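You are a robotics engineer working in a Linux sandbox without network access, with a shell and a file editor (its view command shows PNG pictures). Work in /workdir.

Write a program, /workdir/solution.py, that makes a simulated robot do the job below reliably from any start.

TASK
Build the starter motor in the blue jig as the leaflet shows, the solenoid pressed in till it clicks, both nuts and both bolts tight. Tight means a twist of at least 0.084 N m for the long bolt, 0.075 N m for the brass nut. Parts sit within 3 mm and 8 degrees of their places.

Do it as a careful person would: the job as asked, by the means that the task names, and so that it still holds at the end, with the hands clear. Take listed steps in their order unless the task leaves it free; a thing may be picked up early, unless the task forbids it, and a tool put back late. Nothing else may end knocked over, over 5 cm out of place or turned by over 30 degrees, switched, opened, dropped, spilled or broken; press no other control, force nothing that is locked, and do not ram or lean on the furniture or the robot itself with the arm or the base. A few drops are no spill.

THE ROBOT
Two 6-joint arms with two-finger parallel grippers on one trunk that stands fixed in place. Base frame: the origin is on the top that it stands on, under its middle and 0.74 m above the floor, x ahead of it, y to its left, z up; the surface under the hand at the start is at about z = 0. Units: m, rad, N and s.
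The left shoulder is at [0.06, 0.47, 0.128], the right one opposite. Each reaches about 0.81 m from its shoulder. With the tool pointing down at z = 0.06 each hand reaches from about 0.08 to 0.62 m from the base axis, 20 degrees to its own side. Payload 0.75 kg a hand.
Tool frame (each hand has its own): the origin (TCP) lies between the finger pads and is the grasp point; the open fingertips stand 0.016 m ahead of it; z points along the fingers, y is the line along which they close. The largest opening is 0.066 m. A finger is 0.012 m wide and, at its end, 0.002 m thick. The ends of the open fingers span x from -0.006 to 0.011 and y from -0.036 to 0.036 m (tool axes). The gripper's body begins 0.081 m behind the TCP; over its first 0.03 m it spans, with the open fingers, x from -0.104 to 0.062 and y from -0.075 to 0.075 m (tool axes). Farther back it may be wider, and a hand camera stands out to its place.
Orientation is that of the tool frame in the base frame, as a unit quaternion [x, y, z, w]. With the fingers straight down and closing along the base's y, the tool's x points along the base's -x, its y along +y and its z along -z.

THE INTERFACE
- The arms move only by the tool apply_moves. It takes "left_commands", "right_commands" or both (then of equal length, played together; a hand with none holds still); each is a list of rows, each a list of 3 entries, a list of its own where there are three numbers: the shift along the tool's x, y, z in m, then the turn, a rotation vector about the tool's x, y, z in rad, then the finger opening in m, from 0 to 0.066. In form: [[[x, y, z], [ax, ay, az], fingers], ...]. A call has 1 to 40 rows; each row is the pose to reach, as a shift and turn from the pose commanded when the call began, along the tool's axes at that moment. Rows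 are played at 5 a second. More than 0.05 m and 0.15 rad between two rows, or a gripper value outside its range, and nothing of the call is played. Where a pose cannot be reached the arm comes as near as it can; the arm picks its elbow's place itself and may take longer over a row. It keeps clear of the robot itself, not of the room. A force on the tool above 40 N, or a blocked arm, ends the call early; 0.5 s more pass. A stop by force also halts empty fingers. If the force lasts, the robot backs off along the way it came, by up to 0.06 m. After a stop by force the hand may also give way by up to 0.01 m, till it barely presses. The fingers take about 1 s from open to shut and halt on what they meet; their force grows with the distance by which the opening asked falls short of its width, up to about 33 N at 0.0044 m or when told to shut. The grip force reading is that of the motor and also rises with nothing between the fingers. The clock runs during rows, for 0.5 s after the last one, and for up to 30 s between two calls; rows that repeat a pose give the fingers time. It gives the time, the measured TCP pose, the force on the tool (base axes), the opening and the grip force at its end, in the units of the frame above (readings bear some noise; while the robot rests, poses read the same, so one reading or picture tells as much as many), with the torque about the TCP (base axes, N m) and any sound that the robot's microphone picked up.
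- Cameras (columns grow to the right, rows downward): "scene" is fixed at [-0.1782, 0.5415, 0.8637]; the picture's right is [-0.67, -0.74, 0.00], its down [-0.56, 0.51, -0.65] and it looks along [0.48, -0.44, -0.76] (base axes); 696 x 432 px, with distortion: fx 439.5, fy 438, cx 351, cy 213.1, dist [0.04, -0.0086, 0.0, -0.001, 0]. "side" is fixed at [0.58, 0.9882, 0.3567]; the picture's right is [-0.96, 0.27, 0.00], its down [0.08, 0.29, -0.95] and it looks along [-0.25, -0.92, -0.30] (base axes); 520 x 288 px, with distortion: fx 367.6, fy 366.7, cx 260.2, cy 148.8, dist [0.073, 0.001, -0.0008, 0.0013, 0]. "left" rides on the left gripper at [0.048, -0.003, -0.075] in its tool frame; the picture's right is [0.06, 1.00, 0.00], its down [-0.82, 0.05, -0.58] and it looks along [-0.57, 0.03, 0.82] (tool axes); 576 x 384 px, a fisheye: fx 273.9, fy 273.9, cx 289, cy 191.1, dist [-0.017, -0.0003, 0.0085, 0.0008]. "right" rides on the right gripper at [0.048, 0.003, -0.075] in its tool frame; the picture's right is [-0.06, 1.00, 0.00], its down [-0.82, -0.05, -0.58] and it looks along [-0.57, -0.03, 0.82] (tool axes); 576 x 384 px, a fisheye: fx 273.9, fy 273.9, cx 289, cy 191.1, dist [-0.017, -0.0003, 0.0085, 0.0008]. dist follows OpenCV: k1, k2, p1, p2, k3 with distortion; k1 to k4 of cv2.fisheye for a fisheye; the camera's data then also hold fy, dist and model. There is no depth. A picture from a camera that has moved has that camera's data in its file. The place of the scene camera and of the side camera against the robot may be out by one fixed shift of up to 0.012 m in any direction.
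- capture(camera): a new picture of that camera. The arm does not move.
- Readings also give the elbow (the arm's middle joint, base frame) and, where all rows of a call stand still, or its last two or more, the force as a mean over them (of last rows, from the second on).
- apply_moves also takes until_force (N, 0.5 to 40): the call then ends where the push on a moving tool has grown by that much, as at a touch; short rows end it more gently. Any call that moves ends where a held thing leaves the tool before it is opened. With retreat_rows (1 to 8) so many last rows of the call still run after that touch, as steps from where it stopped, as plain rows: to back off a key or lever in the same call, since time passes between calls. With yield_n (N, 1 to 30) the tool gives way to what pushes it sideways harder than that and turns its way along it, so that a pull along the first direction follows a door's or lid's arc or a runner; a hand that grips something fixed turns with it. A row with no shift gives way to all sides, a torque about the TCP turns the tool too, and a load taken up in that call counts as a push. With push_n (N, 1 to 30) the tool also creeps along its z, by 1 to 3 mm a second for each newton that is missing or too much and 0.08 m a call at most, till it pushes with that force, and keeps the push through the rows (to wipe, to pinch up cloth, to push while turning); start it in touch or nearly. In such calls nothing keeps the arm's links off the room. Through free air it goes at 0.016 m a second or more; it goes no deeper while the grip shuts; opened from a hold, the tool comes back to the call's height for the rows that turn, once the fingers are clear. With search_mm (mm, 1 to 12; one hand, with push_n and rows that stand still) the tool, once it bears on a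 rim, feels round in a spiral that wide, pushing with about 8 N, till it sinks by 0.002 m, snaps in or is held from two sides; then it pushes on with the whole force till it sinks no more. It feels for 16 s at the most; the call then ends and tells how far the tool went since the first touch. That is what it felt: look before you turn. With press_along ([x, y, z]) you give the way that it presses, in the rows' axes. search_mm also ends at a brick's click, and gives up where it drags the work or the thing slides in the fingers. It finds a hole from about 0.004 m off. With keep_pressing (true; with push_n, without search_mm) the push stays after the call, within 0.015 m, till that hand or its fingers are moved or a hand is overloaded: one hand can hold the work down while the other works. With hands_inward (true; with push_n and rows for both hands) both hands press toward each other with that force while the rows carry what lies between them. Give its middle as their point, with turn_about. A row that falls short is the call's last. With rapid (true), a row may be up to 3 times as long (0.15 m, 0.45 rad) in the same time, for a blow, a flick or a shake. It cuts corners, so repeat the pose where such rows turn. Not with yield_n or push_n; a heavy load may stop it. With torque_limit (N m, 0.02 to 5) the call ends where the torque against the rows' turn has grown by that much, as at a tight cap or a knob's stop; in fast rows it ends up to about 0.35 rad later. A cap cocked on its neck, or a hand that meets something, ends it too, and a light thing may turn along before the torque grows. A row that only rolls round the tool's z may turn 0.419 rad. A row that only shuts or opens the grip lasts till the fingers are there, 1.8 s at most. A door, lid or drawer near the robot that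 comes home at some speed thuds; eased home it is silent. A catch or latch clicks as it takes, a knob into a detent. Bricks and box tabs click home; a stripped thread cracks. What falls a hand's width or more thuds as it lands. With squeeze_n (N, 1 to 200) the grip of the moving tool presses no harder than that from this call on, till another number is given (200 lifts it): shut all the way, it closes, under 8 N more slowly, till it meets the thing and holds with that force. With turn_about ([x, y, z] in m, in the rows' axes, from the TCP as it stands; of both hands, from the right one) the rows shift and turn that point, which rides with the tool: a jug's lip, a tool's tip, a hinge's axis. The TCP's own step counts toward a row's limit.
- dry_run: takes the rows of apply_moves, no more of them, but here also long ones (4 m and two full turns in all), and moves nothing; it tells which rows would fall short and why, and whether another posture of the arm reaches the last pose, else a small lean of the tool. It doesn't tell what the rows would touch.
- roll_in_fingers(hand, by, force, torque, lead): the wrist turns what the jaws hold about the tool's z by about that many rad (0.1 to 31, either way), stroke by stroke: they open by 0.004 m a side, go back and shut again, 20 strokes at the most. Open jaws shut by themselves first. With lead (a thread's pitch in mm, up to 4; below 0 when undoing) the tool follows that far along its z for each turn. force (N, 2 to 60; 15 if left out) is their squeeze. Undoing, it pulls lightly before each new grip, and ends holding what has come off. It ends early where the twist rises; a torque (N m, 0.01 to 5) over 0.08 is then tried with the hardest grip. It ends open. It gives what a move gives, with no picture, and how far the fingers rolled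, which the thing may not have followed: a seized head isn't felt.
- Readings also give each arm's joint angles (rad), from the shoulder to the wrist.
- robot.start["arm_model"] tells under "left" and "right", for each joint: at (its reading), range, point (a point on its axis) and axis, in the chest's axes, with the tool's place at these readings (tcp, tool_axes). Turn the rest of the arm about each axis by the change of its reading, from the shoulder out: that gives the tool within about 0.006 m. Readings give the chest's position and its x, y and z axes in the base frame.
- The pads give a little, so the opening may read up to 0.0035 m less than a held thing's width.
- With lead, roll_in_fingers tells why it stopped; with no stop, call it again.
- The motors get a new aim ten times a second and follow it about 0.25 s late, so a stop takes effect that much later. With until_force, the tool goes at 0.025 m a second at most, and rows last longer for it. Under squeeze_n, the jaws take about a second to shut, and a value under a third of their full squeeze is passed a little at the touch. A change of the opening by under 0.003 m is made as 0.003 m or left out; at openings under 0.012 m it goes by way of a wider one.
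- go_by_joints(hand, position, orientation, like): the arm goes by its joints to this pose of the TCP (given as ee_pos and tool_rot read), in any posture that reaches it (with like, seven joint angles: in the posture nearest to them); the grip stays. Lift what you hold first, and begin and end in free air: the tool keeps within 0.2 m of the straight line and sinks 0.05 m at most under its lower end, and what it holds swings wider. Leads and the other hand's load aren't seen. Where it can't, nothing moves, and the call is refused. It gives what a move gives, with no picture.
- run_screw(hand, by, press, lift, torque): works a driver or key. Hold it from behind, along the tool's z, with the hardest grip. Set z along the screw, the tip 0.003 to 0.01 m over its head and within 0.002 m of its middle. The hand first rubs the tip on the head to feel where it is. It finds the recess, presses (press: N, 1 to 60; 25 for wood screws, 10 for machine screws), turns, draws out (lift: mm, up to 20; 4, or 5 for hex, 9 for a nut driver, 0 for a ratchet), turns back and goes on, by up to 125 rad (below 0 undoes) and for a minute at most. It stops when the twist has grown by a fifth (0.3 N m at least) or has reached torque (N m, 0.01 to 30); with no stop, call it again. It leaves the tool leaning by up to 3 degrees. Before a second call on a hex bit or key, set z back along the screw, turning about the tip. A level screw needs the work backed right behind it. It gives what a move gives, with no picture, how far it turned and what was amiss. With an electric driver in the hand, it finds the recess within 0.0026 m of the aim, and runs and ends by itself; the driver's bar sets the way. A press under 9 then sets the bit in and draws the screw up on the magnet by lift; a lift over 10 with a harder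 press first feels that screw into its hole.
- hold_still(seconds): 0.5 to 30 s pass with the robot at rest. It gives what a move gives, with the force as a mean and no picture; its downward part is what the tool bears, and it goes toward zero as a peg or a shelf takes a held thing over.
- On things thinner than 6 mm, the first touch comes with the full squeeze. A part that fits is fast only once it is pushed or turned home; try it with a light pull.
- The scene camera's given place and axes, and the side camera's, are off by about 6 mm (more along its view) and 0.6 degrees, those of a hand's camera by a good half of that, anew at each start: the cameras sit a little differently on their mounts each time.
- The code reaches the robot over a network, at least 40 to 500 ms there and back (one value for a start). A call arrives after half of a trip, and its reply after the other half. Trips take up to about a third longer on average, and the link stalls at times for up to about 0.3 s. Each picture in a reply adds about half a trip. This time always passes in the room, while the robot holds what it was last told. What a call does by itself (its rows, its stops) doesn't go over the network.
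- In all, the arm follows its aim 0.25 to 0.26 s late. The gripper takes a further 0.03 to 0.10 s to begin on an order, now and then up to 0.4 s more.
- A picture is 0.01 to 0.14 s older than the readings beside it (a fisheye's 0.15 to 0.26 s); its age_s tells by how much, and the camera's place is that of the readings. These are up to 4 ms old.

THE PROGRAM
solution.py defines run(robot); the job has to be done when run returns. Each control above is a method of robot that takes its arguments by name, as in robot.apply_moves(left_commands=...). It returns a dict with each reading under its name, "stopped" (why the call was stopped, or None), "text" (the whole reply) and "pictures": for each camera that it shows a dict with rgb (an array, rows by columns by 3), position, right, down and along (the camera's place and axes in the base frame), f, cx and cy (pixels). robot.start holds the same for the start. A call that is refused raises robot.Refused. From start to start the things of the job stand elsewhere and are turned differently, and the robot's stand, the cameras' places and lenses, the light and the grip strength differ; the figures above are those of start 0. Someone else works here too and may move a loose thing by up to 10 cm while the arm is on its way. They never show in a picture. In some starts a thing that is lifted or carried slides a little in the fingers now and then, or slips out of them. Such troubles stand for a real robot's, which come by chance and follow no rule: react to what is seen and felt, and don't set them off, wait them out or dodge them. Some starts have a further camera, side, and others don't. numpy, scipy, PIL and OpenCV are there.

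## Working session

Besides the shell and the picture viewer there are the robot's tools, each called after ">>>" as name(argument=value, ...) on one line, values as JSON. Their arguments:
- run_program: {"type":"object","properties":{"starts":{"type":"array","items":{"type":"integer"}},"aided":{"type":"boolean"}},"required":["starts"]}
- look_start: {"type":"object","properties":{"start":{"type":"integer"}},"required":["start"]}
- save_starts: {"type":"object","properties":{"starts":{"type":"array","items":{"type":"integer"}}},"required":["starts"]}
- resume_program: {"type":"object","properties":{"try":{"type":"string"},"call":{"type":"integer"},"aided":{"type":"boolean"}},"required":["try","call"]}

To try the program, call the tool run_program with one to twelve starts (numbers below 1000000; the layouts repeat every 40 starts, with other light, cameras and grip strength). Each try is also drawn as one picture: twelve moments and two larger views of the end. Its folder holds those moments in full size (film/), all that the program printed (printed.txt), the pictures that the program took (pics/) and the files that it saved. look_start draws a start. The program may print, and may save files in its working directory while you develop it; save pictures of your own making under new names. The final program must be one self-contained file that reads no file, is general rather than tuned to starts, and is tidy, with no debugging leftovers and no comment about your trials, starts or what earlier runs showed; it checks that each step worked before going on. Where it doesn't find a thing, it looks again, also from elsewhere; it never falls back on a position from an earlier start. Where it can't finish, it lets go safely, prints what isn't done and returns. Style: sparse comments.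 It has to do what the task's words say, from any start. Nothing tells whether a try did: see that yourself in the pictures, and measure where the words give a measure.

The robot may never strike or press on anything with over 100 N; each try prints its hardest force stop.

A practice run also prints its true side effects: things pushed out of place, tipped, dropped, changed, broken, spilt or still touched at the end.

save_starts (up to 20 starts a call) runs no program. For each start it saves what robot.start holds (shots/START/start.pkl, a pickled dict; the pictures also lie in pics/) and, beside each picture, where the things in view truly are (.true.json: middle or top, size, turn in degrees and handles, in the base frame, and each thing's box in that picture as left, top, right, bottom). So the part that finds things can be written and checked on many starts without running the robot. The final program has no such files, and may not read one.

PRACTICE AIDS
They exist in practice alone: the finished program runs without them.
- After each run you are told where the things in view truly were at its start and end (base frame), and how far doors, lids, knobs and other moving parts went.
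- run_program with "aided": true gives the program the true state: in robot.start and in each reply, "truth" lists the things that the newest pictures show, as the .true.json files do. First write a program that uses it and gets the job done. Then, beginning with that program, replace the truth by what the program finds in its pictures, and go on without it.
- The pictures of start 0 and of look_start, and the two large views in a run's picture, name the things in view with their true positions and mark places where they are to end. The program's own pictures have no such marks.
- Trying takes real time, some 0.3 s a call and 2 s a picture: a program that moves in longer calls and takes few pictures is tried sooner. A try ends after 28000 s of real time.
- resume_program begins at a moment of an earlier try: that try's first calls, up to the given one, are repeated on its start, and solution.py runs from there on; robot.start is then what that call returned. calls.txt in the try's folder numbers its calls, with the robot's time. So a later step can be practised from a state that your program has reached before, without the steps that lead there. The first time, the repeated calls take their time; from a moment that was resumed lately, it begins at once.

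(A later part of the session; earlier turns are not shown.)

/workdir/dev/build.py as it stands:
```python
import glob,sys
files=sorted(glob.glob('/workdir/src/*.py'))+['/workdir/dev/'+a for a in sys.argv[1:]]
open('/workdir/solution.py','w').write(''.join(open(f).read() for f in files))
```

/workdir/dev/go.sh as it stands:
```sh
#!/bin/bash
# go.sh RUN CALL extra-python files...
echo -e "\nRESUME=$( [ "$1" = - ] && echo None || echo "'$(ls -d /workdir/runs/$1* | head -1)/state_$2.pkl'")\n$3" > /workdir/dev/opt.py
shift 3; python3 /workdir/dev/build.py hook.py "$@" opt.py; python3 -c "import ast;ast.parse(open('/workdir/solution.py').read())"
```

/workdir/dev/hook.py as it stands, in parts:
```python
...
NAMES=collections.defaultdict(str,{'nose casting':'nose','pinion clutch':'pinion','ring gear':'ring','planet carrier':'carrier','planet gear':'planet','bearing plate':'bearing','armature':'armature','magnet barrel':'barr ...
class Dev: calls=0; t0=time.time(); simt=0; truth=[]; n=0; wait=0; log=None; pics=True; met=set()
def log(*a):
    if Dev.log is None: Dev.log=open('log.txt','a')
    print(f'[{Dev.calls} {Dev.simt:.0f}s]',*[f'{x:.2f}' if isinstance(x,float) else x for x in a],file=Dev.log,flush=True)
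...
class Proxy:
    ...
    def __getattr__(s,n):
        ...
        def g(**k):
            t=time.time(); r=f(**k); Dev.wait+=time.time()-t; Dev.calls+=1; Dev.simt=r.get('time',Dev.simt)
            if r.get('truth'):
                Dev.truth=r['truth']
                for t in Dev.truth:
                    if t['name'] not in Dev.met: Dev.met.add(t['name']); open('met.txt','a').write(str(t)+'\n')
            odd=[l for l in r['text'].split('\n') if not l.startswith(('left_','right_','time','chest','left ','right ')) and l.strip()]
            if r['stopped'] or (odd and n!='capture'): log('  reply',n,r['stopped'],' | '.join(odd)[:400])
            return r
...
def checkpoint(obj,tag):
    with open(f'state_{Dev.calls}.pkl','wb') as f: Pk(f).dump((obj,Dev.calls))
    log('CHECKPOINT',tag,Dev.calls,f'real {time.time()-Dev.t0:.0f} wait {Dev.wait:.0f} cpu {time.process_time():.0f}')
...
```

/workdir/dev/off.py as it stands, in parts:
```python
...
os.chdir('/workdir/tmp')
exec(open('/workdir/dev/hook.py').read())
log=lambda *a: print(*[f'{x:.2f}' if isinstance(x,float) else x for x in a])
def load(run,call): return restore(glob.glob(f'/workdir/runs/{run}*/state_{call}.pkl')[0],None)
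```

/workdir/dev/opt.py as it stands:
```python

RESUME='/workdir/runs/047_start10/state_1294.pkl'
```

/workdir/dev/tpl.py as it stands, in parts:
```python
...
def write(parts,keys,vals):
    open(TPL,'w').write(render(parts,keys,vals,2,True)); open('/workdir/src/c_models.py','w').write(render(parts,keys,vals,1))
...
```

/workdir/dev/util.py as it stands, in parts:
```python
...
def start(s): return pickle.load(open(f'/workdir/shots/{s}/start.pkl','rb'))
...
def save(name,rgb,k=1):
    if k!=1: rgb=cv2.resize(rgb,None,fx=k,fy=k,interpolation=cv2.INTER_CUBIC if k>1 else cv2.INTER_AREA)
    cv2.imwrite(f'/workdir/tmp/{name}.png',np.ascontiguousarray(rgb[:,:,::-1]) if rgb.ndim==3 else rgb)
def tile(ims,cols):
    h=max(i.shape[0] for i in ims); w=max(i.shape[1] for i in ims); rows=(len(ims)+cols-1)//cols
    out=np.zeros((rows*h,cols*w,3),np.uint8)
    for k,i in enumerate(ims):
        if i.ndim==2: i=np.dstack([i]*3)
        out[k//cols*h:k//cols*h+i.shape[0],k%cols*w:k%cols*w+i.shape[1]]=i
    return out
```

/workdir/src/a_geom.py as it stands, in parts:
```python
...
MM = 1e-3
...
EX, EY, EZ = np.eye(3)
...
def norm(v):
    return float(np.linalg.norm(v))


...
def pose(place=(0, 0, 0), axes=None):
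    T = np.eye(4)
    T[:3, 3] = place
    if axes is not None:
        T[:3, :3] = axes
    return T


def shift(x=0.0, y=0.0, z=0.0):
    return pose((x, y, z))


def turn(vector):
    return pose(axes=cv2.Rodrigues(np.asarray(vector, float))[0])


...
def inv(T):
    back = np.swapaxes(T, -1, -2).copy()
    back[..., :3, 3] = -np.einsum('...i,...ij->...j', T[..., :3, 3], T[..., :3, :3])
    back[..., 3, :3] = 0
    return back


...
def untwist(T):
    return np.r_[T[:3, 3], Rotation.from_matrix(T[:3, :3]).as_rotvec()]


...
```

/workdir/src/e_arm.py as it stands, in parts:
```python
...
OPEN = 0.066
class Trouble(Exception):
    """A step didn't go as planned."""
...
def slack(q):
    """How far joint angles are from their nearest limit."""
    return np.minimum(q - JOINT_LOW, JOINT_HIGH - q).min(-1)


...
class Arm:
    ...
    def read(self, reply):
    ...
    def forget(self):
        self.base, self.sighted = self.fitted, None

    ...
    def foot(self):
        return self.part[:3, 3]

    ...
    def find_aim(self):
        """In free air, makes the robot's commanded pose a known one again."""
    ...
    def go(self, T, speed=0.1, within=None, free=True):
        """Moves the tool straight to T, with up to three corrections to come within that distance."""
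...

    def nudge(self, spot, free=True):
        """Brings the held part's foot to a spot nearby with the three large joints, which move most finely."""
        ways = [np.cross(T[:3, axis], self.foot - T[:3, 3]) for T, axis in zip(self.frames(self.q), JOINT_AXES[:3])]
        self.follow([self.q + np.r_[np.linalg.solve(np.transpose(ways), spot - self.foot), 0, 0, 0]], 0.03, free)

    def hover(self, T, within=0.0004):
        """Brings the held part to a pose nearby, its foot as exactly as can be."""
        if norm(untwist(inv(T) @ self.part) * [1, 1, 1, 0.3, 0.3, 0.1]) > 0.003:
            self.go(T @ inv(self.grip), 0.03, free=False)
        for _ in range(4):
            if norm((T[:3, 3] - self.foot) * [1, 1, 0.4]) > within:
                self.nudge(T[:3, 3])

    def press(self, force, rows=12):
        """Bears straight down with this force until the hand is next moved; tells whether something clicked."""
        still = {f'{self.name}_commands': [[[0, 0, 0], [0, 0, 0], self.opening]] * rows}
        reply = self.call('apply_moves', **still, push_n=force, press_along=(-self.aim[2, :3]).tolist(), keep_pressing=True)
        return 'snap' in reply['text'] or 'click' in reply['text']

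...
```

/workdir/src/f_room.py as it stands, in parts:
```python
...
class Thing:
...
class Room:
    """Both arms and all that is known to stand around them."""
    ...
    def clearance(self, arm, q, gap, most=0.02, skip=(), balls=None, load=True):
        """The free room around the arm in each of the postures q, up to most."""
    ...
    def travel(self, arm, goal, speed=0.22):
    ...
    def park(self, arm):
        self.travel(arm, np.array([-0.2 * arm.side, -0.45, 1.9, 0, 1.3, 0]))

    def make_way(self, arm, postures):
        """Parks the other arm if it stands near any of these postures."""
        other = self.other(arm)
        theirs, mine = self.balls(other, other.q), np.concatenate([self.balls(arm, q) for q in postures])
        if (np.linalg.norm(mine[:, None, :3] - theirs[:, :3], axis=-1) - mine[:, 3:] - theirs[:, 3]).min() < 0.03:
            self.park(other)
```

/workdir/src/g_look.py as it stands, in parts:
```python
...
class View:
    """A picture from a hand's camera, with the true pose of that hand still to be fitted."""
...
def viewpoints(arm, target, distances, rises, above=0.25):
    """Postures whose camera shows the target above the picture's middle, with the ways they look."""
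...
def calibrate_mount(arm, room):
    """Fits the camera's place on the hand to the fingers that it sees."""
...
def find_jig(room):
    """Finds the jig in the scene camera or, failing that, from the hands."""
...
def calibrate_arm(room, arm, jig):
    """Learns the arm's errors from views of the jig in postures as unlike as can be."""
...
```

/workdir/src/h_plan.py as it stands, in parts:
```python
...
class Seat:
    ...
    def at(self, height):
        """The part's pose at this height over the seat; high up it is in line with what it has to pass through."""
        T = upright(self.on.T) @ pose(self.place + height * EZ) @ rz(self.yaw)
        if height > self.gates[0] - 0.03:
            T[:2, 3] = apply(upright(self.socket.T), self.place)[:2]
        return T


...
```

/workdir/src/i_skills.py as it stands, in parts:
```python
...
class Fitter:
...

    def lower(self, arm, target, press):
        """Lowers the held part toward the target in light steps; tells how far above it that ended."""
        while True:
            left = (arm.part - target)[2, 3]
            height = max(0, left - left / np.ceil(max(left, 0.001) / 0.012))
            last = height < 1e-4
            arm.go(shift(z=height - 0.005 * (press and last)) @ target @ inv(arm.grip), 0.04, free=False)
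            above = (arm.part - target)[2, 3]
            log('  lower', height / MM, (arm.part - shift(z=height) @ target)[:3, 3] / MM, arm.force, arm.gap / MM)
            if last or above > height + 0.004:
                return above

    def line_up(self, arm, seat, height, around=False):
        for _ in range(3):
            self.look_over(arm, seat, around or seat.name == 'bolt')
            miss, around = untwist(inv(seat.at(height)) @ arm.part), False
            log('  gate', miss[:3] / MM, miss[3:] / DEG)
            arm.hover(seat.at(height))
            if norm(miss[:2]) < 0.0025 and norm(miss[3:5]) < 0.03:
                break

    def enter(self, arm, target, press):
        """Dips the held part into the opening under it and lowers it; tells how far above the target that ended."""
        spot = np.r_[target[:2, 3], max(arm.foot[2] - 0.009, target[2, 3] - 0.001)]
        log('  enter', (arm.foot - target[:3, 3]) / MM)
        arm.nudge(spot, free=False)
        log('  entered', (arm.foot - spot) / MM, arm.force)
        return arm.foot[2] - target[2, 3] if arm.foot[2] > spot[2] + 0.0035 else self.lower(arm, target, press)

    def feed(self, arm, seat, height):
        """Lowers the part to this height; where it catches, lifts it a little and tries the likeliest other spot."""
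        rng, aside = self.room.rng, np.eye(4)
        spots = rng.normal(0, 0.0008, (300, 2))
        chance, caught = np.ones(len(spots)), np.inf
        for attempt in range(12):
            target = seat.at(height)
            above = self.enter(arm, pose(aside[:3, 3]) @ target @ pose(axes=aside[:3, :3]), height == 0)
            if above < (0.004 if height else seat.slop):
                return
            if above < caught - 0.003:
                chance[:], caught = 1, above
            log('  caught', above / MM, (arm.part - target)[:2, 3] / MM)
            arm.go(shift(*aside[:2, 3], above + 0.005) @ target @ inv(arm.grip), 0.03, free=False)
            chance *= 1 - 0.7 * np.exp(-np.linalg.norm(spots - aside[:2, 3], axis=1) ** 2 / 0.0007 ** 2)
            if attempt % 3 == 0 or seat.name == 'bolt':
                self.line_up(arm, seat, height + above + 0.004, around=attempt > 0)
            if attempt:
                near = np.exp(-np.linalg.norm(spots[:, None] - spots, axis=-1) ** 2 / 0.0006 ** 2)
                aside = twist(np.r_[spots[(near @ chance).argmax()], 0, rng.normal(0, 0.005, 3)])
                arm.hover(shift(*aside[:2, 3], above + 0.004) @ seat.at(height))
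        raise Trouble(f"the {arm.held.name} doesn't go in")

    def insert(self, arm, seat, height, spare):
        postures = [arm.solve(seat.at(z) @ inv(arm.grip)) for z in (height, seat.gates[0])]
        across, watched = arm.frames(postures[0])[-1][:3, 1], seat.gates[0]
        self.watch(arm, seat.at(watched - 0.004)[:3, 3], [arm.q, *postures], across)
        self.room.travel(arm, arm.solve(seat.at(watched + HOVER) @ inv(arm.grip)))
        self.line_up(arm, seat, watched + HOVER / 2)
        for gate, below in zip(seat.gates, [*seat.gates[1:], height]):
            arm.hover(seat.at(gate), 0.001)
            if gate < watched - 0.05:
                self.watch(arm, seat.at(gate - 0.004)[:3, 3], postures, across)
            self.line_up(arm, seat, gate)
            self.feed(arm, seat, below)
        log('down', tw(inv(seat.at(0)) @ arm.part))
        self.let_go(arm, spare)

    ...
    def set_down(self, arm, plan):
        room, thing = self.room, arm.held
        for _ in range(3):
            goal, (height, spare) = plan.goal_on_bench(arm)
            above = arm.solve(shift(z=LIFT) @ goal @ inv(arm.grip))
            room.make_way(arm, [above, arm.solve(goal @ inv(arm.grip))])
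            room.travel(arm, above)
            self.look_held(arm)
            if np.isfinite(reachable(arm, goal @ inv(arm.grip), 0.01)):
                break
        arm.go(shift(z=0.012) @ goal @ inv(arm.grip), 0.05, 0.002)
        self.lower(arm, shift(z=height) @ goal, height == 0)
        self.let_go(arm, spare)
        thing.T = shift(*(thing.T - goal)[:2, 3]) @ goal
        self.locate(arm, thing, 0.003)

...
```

```bash
cd /workdir; python3 - <<'E'
f='src/e_arm.py'; s=open(f).read()
a=s.index("    def nudge("); b=s.index("    def press(")
s=s[:a]+'''    def hover(self, T, within=0.0007):
        """Brings the held part to a pose nearby."""
        for _ in range(4):
            if norm(untwist(inv(T) @ self.part) * [1, 1, 0.5, 0.04, 0.04, 0.02]) > within:
                self.go(T @ inv(self.grip), 0.03)

'''+s[b:]
open(f,'w').write(s)
f='src/i_skills.py'; s=open(f).read()
a=s.index("    def lower("); b=s.index("    def line_up(")
s=s[:a]+'''    def lower(self, arm, path, height):
        """Lowers the held part along a path in light steps, pressing at its end; tells how far above the height it stays."""
        floor, stride = path(height)[2, 3], 0.009
        while True:
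            left = arm.foot[2] - floor
            goal = max(0, left - left / np.ceil(max(left, 0.001) / stride))
            arm.go(path(height + goal) @ inv(arm.grip), 0.04, free=False)
            log('  lower', goal / MM, (arm.part - path(height + goal))[:3, 3] / MM, arm.force, arm.gap / MM)
            caught, stride = arm.foot[2] - floor > goal + 0.0035, 0.012
            if caught or goal < 1e-4:
                break
        if height == 0 and not (caught and arm.held.name == 'bolt') and goal < 1e-4:
            arm.go(path(-0.005) @ inv(arm.grip), 0.04, free=False)
            log('  pressed', (arm.part - path(0))[:3, 3] / MM, arm.force, arm.gap / MM)
        return arm.foot[2] - floor

'''+s[b:]
a=s.index("    def enter("); b=s.index("    def insert(")
s=s[:a]+'''    def feed(self, arm, seat, height):
        """Lowers the part to this height; where it catches, lifts it a little and tries the likeliest other spot."""
        def path(z):
            return pose(aside[:3]) @ seat.at(z) @ turn(aside[3:])

        rng, aside = self.room.rng, np.zeros(6)
        spots = rng.normal(0, 0.0008, (300, 2))
        near = np.exp(-np.linalg.norm(spots[:, None] - spots, axis=-1) ** 2 / 0.0006 ** 2)
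        chance, caught = np.ones(len(spots)), np.inf
        for attempt in range(12):
            above = self.lower(arm, path, height)
            if above < (0.0035 if height else seat.slop):
                return
            if above < caught - 0.003:
                chance[:], caught = 1, above
            log('  caught', above / MM, aside[:2] / MM)
            chance *= 1 - 0.7 * np.exp(-np.linalg.norm(spots - aside[:2], axis=1) ** 2 / 0.0007 ** 2)
            clear = height + above + 0.004
            arm.go(path(clear + 0.001) @ inv(arm.grip), 0.03, free=False)
            if attempt % 3 == 0 or seat.name == 'bolt':
                self.line_up(arm, seat, clear, around=attempt > 0)
            if attempt:
                aside = np.r_[spots[(near @ chance).argmax()], 0, rng.normal(0, 0.005, 3)]
                arm.hover(path(clear))
        raise Trouble(f"the {arm.held.name} doesn't go in")

'''+s[b:]
s=s.replace("self.lower(arm, shift(z=height) @ goal, height == 0)","self.lower(arm, lambda z: shift(z=z) @ goal, height)")
s=s.replace("arm.hover(seat.at(gate), 0.001)","arm.hover(seat.at(gate), 0.002)")
open(f,'w').write(s)
E
cat dev/lib.py dev/util.py; python3 - <<'E'
import json,glob,collections
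c=collections.Counter()
for s in range(40):
    th={}
    for f in glob.glob(f'/workdir/shots/{s}/pics/*.true.json'):
        for t in json.load(open(f))['things']: th[(t['name'],tuple(t['centre']))]=t
    for k in th: c[k[0]]+=1
print(c)
E
```

```text
import glob,pickle,json,time,sys,os
for _f in sorted(glob.glob('/workdir/src/[a-y]_*.py')): exec(compile(open(_f).read(),_f,'exec'))
np.set_printoptions(precision=2,suppress=True,linewidth=170)
from util import save,tile,start,truth,loadpic
def crop(pic,M,shape,n=300,half=None,marks=(),gamma=0.75,centre=None):
    c=apply(M,shape.middle if centre is None else centre); half=half or shape.radius*1.0
    d=unit(c); up=M[:3,2]
    if abs(d@up)>0.97: up=np.array([0,1.,0])
    r=unit(np.cross(d,up)); dn=np.cross(d,r); f=half/norm(c)
    u,v=np.meshgrid(np.linspace(-f,f,n),np.linspace(-f,f,n))
    uv=pic.pixels(d+u[...,None]*r+v[...,None]*dn).astype('f4')
    im=(255*(cv2.remap(pic.rgb,uv,None,cv2.INTER_CUBIC)/255.)**gamma).astype(np.uint8)
    for P,col in marks:
        q=np.c_[P@r,P@dn]/(P@d)[:,None]; q=((q/f+1)/2*(n-1)).round().astype(int)
        q=q[((q>=0)&(q<n-1)).all(1)]; im[q[:,1],q[:,0]]=col; im[q[:,1],q[:,0]+1]=col
    return im
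def draw(s,n=300,**kw):
    M=s.relative(); k=outline(s.picture,s.shape,M,[(sh,inv(s.product(s.camera))@s.product(ch)) for sh,ch in s.screens],most=3000)
    return crop(s.picture,M,s.shape,n,marks=[(apply(M,s.shape.points[k]),(255,0,0))],**kw)
def label(im,t):
    cv2.putText(im,str(t),(2,12),0,0.42,(0,0,0),3); cv2.putText(im,str(t),(2,12),0,0.42,(255,255,0),1); return im
import numpy as np, cv2, json, pickle, glob, os
from scipy.spatial.transform import Rotation as Rot
np.set_printoptions(precision=4,suppress=True,linewidth=170)
def loadpic(path):
    d=json.load(open(path[:-4]+'.json')); d['rgb']=cv2.imread(path)[:,:,::-1].copy()
    for k in ('position','right','down','along','dist'): d[k]=np.array(d[k],float)
    return d
def camR(p): return np.array([p['right'],p['down'],p['along']]).T
def project(p,X):
    X=np.asarray(X,float); c=(X-p['position'])@camR(p); k=p['dist']
    if p['model']=='fisheye':
        r=np.hypot(c[...,0],c[...,1]); th=np.arctan2(r,c[...,2]); t2=th*th
        s=th*(1+t2*(k[0]+t2*(k[1]+t2*(k[2]+t2*k[3]))))/np.maximum(r,1e-12)
        x,y=c[...,0]*s,c[...,1]*s
    else:
        a,b=c[...,0]/c[...,2],c[...,1]/c[...,2]; r2=a*a+b*b; s=1+r2*(k[0]+r2*(k[1]+r2*k[4]))
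        x=a*s+2*k[2]*a*b+k[3]*(r2+2*a*a); y=b*s+k[2]*(r2+2*b*b)+2*k[3]*a*b
    return np.stack([p['cx']+p['f']*x,p['cy']+p['fy']*y],-1)
def ray(p,uv):
    uv=np.asarray(uv,float); x=(uv[...,0]-p['cx'])/p['f']; y=(uv[...,1]-p['cy'])/p['fy']; k=p['dist']
    if p['model']=='fisheye':
        td=np.hypot(x,y); th=td.copy()
        for _ in range(8):
            t2=th*th; th=td/(1+t2*(k[0]+t2*(k[1]+t2*(k[2]+t2*k[3]))))
        s=np.sin(th)/np.maximum(td,1e-12); c=np.stack([x*s,y*s,np.cos(th)],-1)
    else:
        a,b=x.copy(),y.copy()
        for _ in range(10):
            r2=a*a+b*b; s=1+r2*(k[0]+r2*(k[1]+r2*k[4]))
            a,b=(x-2*k[2]*a*b-k[3]*(r2+2*a*a))/s,(y-k[2]*(r2+2*b*b)-2*k[3]*a*b)/s
        c=np.stack([a,b,np.ones_like(a)],-1); c/=np.linalg.norm(c,axis=-1,keepdims=True)
    return c@camR(p).T
def onplane(p,uv,z=0):
    d=ray(p,uv); return p['position']+d*((z-p['position'][2])/d[...,2])[...,None]
def ortho(p,x0,x1,y0,y1,res=0.001,z=0):
    xs=np.arange(x1,x0,-res); ys=np.arange(y1,y0,-res)
    X=np.stack([*np.meshgrid(xs,ys,indexing='ij'),np.full((len(xs),len(ys)),z)],-1)
    uv=project(p,X).astype(np.float32)
    return cv2.remap(p['rgb'],uv[...,0],uv[...,1],cv2.INTER_CUBIC)
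def start(s): return pickle.load(open(f'/workdir/shots/{s}/start.pkl','rb'))
def truth(s):
    th={}
    for f in glob.glob(f'/workdir/shots/{s}/pics/*.true.json'):
        for t in json.load(open(f))['things']: th[(t['name'],tuple(t['centre']))]=t
    return list(th.values())
def save(name,rgb,k=1):
    if k!=1: rgb=cv2.resize(rgb,None,fx=k,fy=k,interpolation=cv2.INTER_CUBIC if k>1 else cv2.INTER_AREA)
    cv2.imwrite(f'/workdir/tmp/{name}.png',np.ascontiguousarray(rgb[:,:,::-1]) if rgb.ndim==3 else rgb)
def tile(ims,cols):
    h=max(i.shape[0] for i in ims); w=max(i.shape[1] for i in ims); rows=(len(ims)+cols-1)//cols
    out=np.zeros((rows*h,cols*w,3),np.uint8)
    for k,i in enumerate(ims):
        if i.ndim==2: i=np.dstack([i]*3)
        out[k//cols*h:k//cols*h+i.shape[0],k%cols*w:k%cols*w+i.shape[1]]=i
    return out
Counter({'planet gear': 120, 'long bolt': 80, 'nose casting': 40, 'pinion clutch': 40, 'ring gear': 40, 'planet carrier': 40, 'bearing plate': 40, 'armature': 40, 'magnet barrel': 40, 'solenoid plunger': 40, 'brush plate': 40, 'brush cover': 40, 'new solenoid': 40})
```

```bash
cd /workdir; cat runs/*/met.txt | cut -d"'" -f4 | sort | uniq -c; python3 - <<'E'
import sys; sys.path.insert(0,'dev')
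from util import *
ims=[]
for s in (2,7,11,19,23,34): ims.append(start(s)['pictures']['scene']['rgb'])
save('o',tile(ims,3),0.95)
E
```

```text
     22 armature
      6 bearing plate
     22 bolt block
     22 brass nut
     22 brush cover
     22 brush plate
     22 long bolt
     22 magnet barrel
     22 new solenoid
     22 nose casting
      2 pinion clutch
      2 planet carrier
      2 planet gear
      8 ring gear
     22 shaft block
      7 solenoid plunger
     21 square block
     22 starter leaflet
```

View /workdir/tmp/o.png

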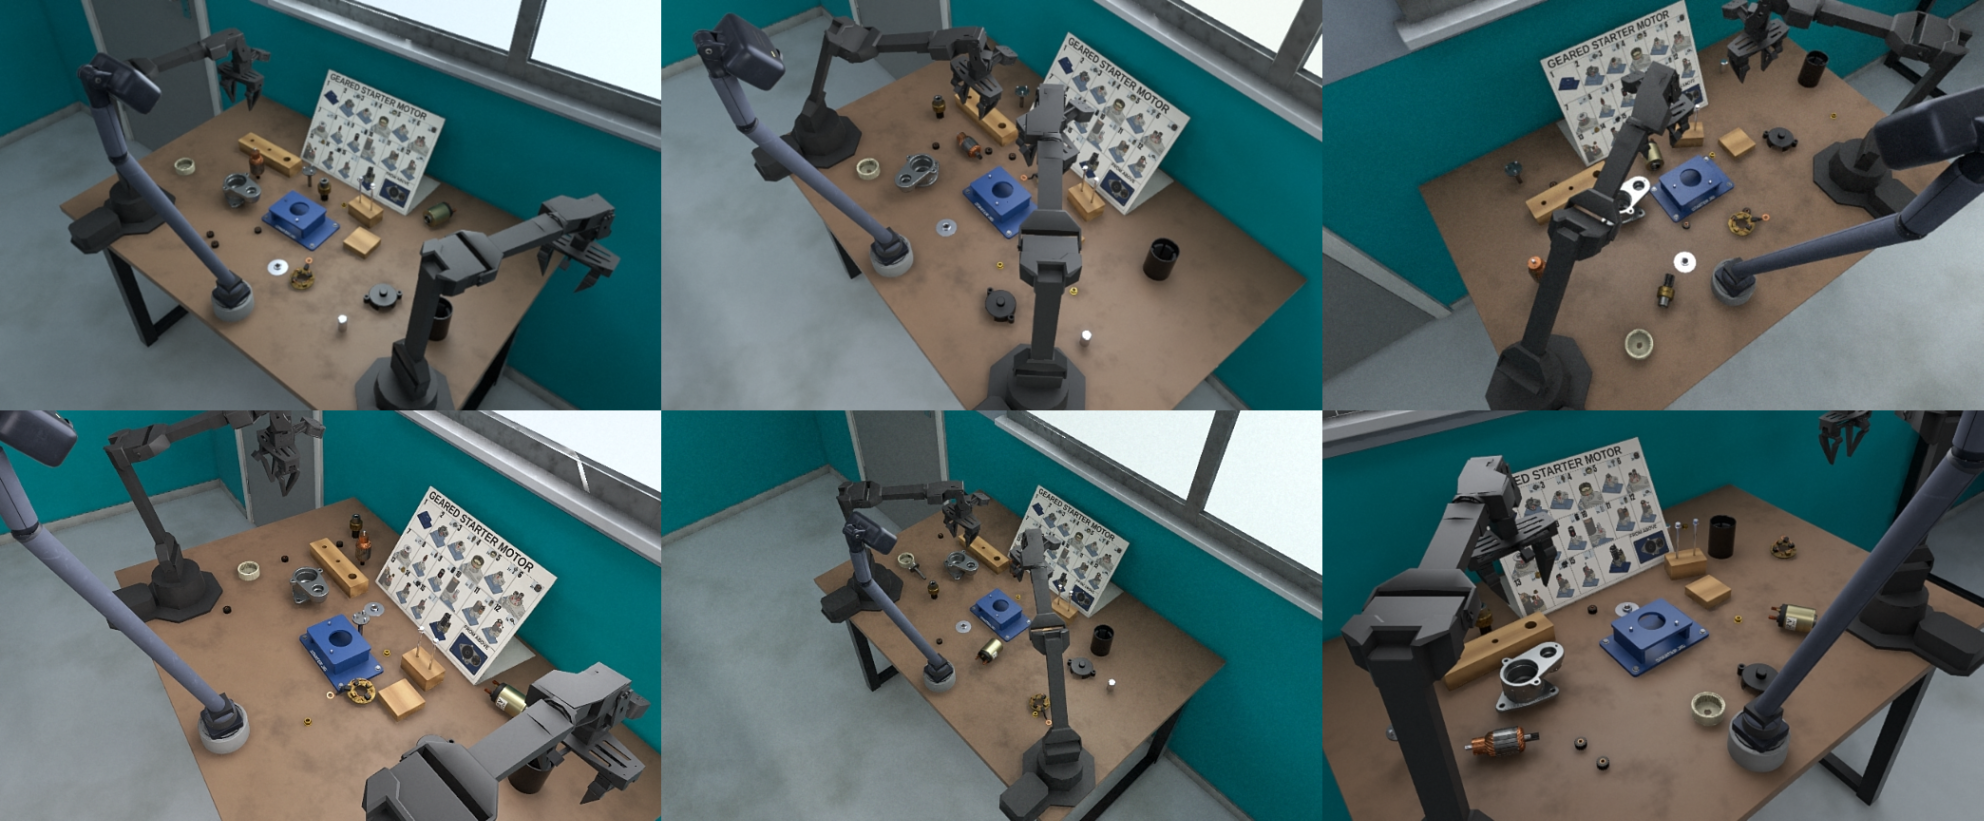

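```bash
cd /workdir; cat > src/k_survey.py <<'E'


# ---------------------------------------------------------------- finding the parts

def view_of(room, arm, target, distances=(0.27, 0.31), rises=(65, 77, 89), way=None):
    """Moves the hand's camera over the target, looking along this way if it can, and takes a view."""
    q, frames = viewpoints(arm, target, distances, rises, 0.15)
    cost = 0.5 * np.abs((q - arm.q) * [1, 1, 1, 1, 1, 0.5]).max(1) - np.minimum(slack(q) / 0.2, 1)
    cost += 8 * np.linalg.norm(frames[:, :3, 3] - target, axis=1) - 2 * frames[:, :3, 2] @ (-EZ if way is None else way)
    best = np.argsort(cost)[:60]
    if len(best):
        room.make_way(arm, q[best[:1]])
        for k in best[room.clearance(arm, q[best], OPEN, 0.03) > 0.025][:3]:
            with contextlib.suppress(Trouble):
                room.travel(arm, q[k])
                arm.forget()
                return [View(arm)]
    return []


def look_round(room, arm):
    """Views of the arm's half of the bench."""
    targets = [(0.2, 0.07), (0.36, 0.07), (0.5, 0.1), (0.54, 0.27), (0.54, 0.43), (0.38, 0.43), (0.38, 0.25), (0.22, 0.22), (0.24, 0.36)]
    views = [view for x, y in targets for view in view_of(room, arm, np.array([x, y * arm.side, 0]))]
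    room.park(arm)
    return views


def wake(robot):
    """Calibrates both arms at the jig."""
    room = Room(robot)
    for arm in room.arms:
        arm.find_aim()
        calibrate_mount(arm, room)
    for arm in room.arms:
        room.park(arm)
    jig = find_jig(room)
    room.things += [jig, Thing('leaflet', shift(jig.T[0, 3] + 0.2, jig.T[1, 3]))]
    for arm in room.arms:
        calibrate_arm(room, arm, jig)
        room.park(arm)
    return room
E
cat > dev/x7.py <<'E'
RESUME=None
def run(robot):
    robot=Proxy(robot); Dev.pics=False
    try:
        room=wake(robot); views=[]
        for arm in room.arms: views+=look_round(room,arm)
        log('views',len(views))
        checkpoint((room,views,list(Dev.all.values())),'survey')
    except Exception: traceback.print_exc(file=sys.stdout)
E
python3 - <<'E'
f='dev/hook.py'; s=open(f).read()
s=s.replace("met=set()","met=set(); all={}").replace("                for t in Dev.truth:\n","                for t in Dev.truth:\n                    Dev.all[t['name'],tuple(t['centre'])]=t\n")
open(f,'w').write(s)
E
dev/go.sh - 0 '' x7.py
```

```text
(no output)
```

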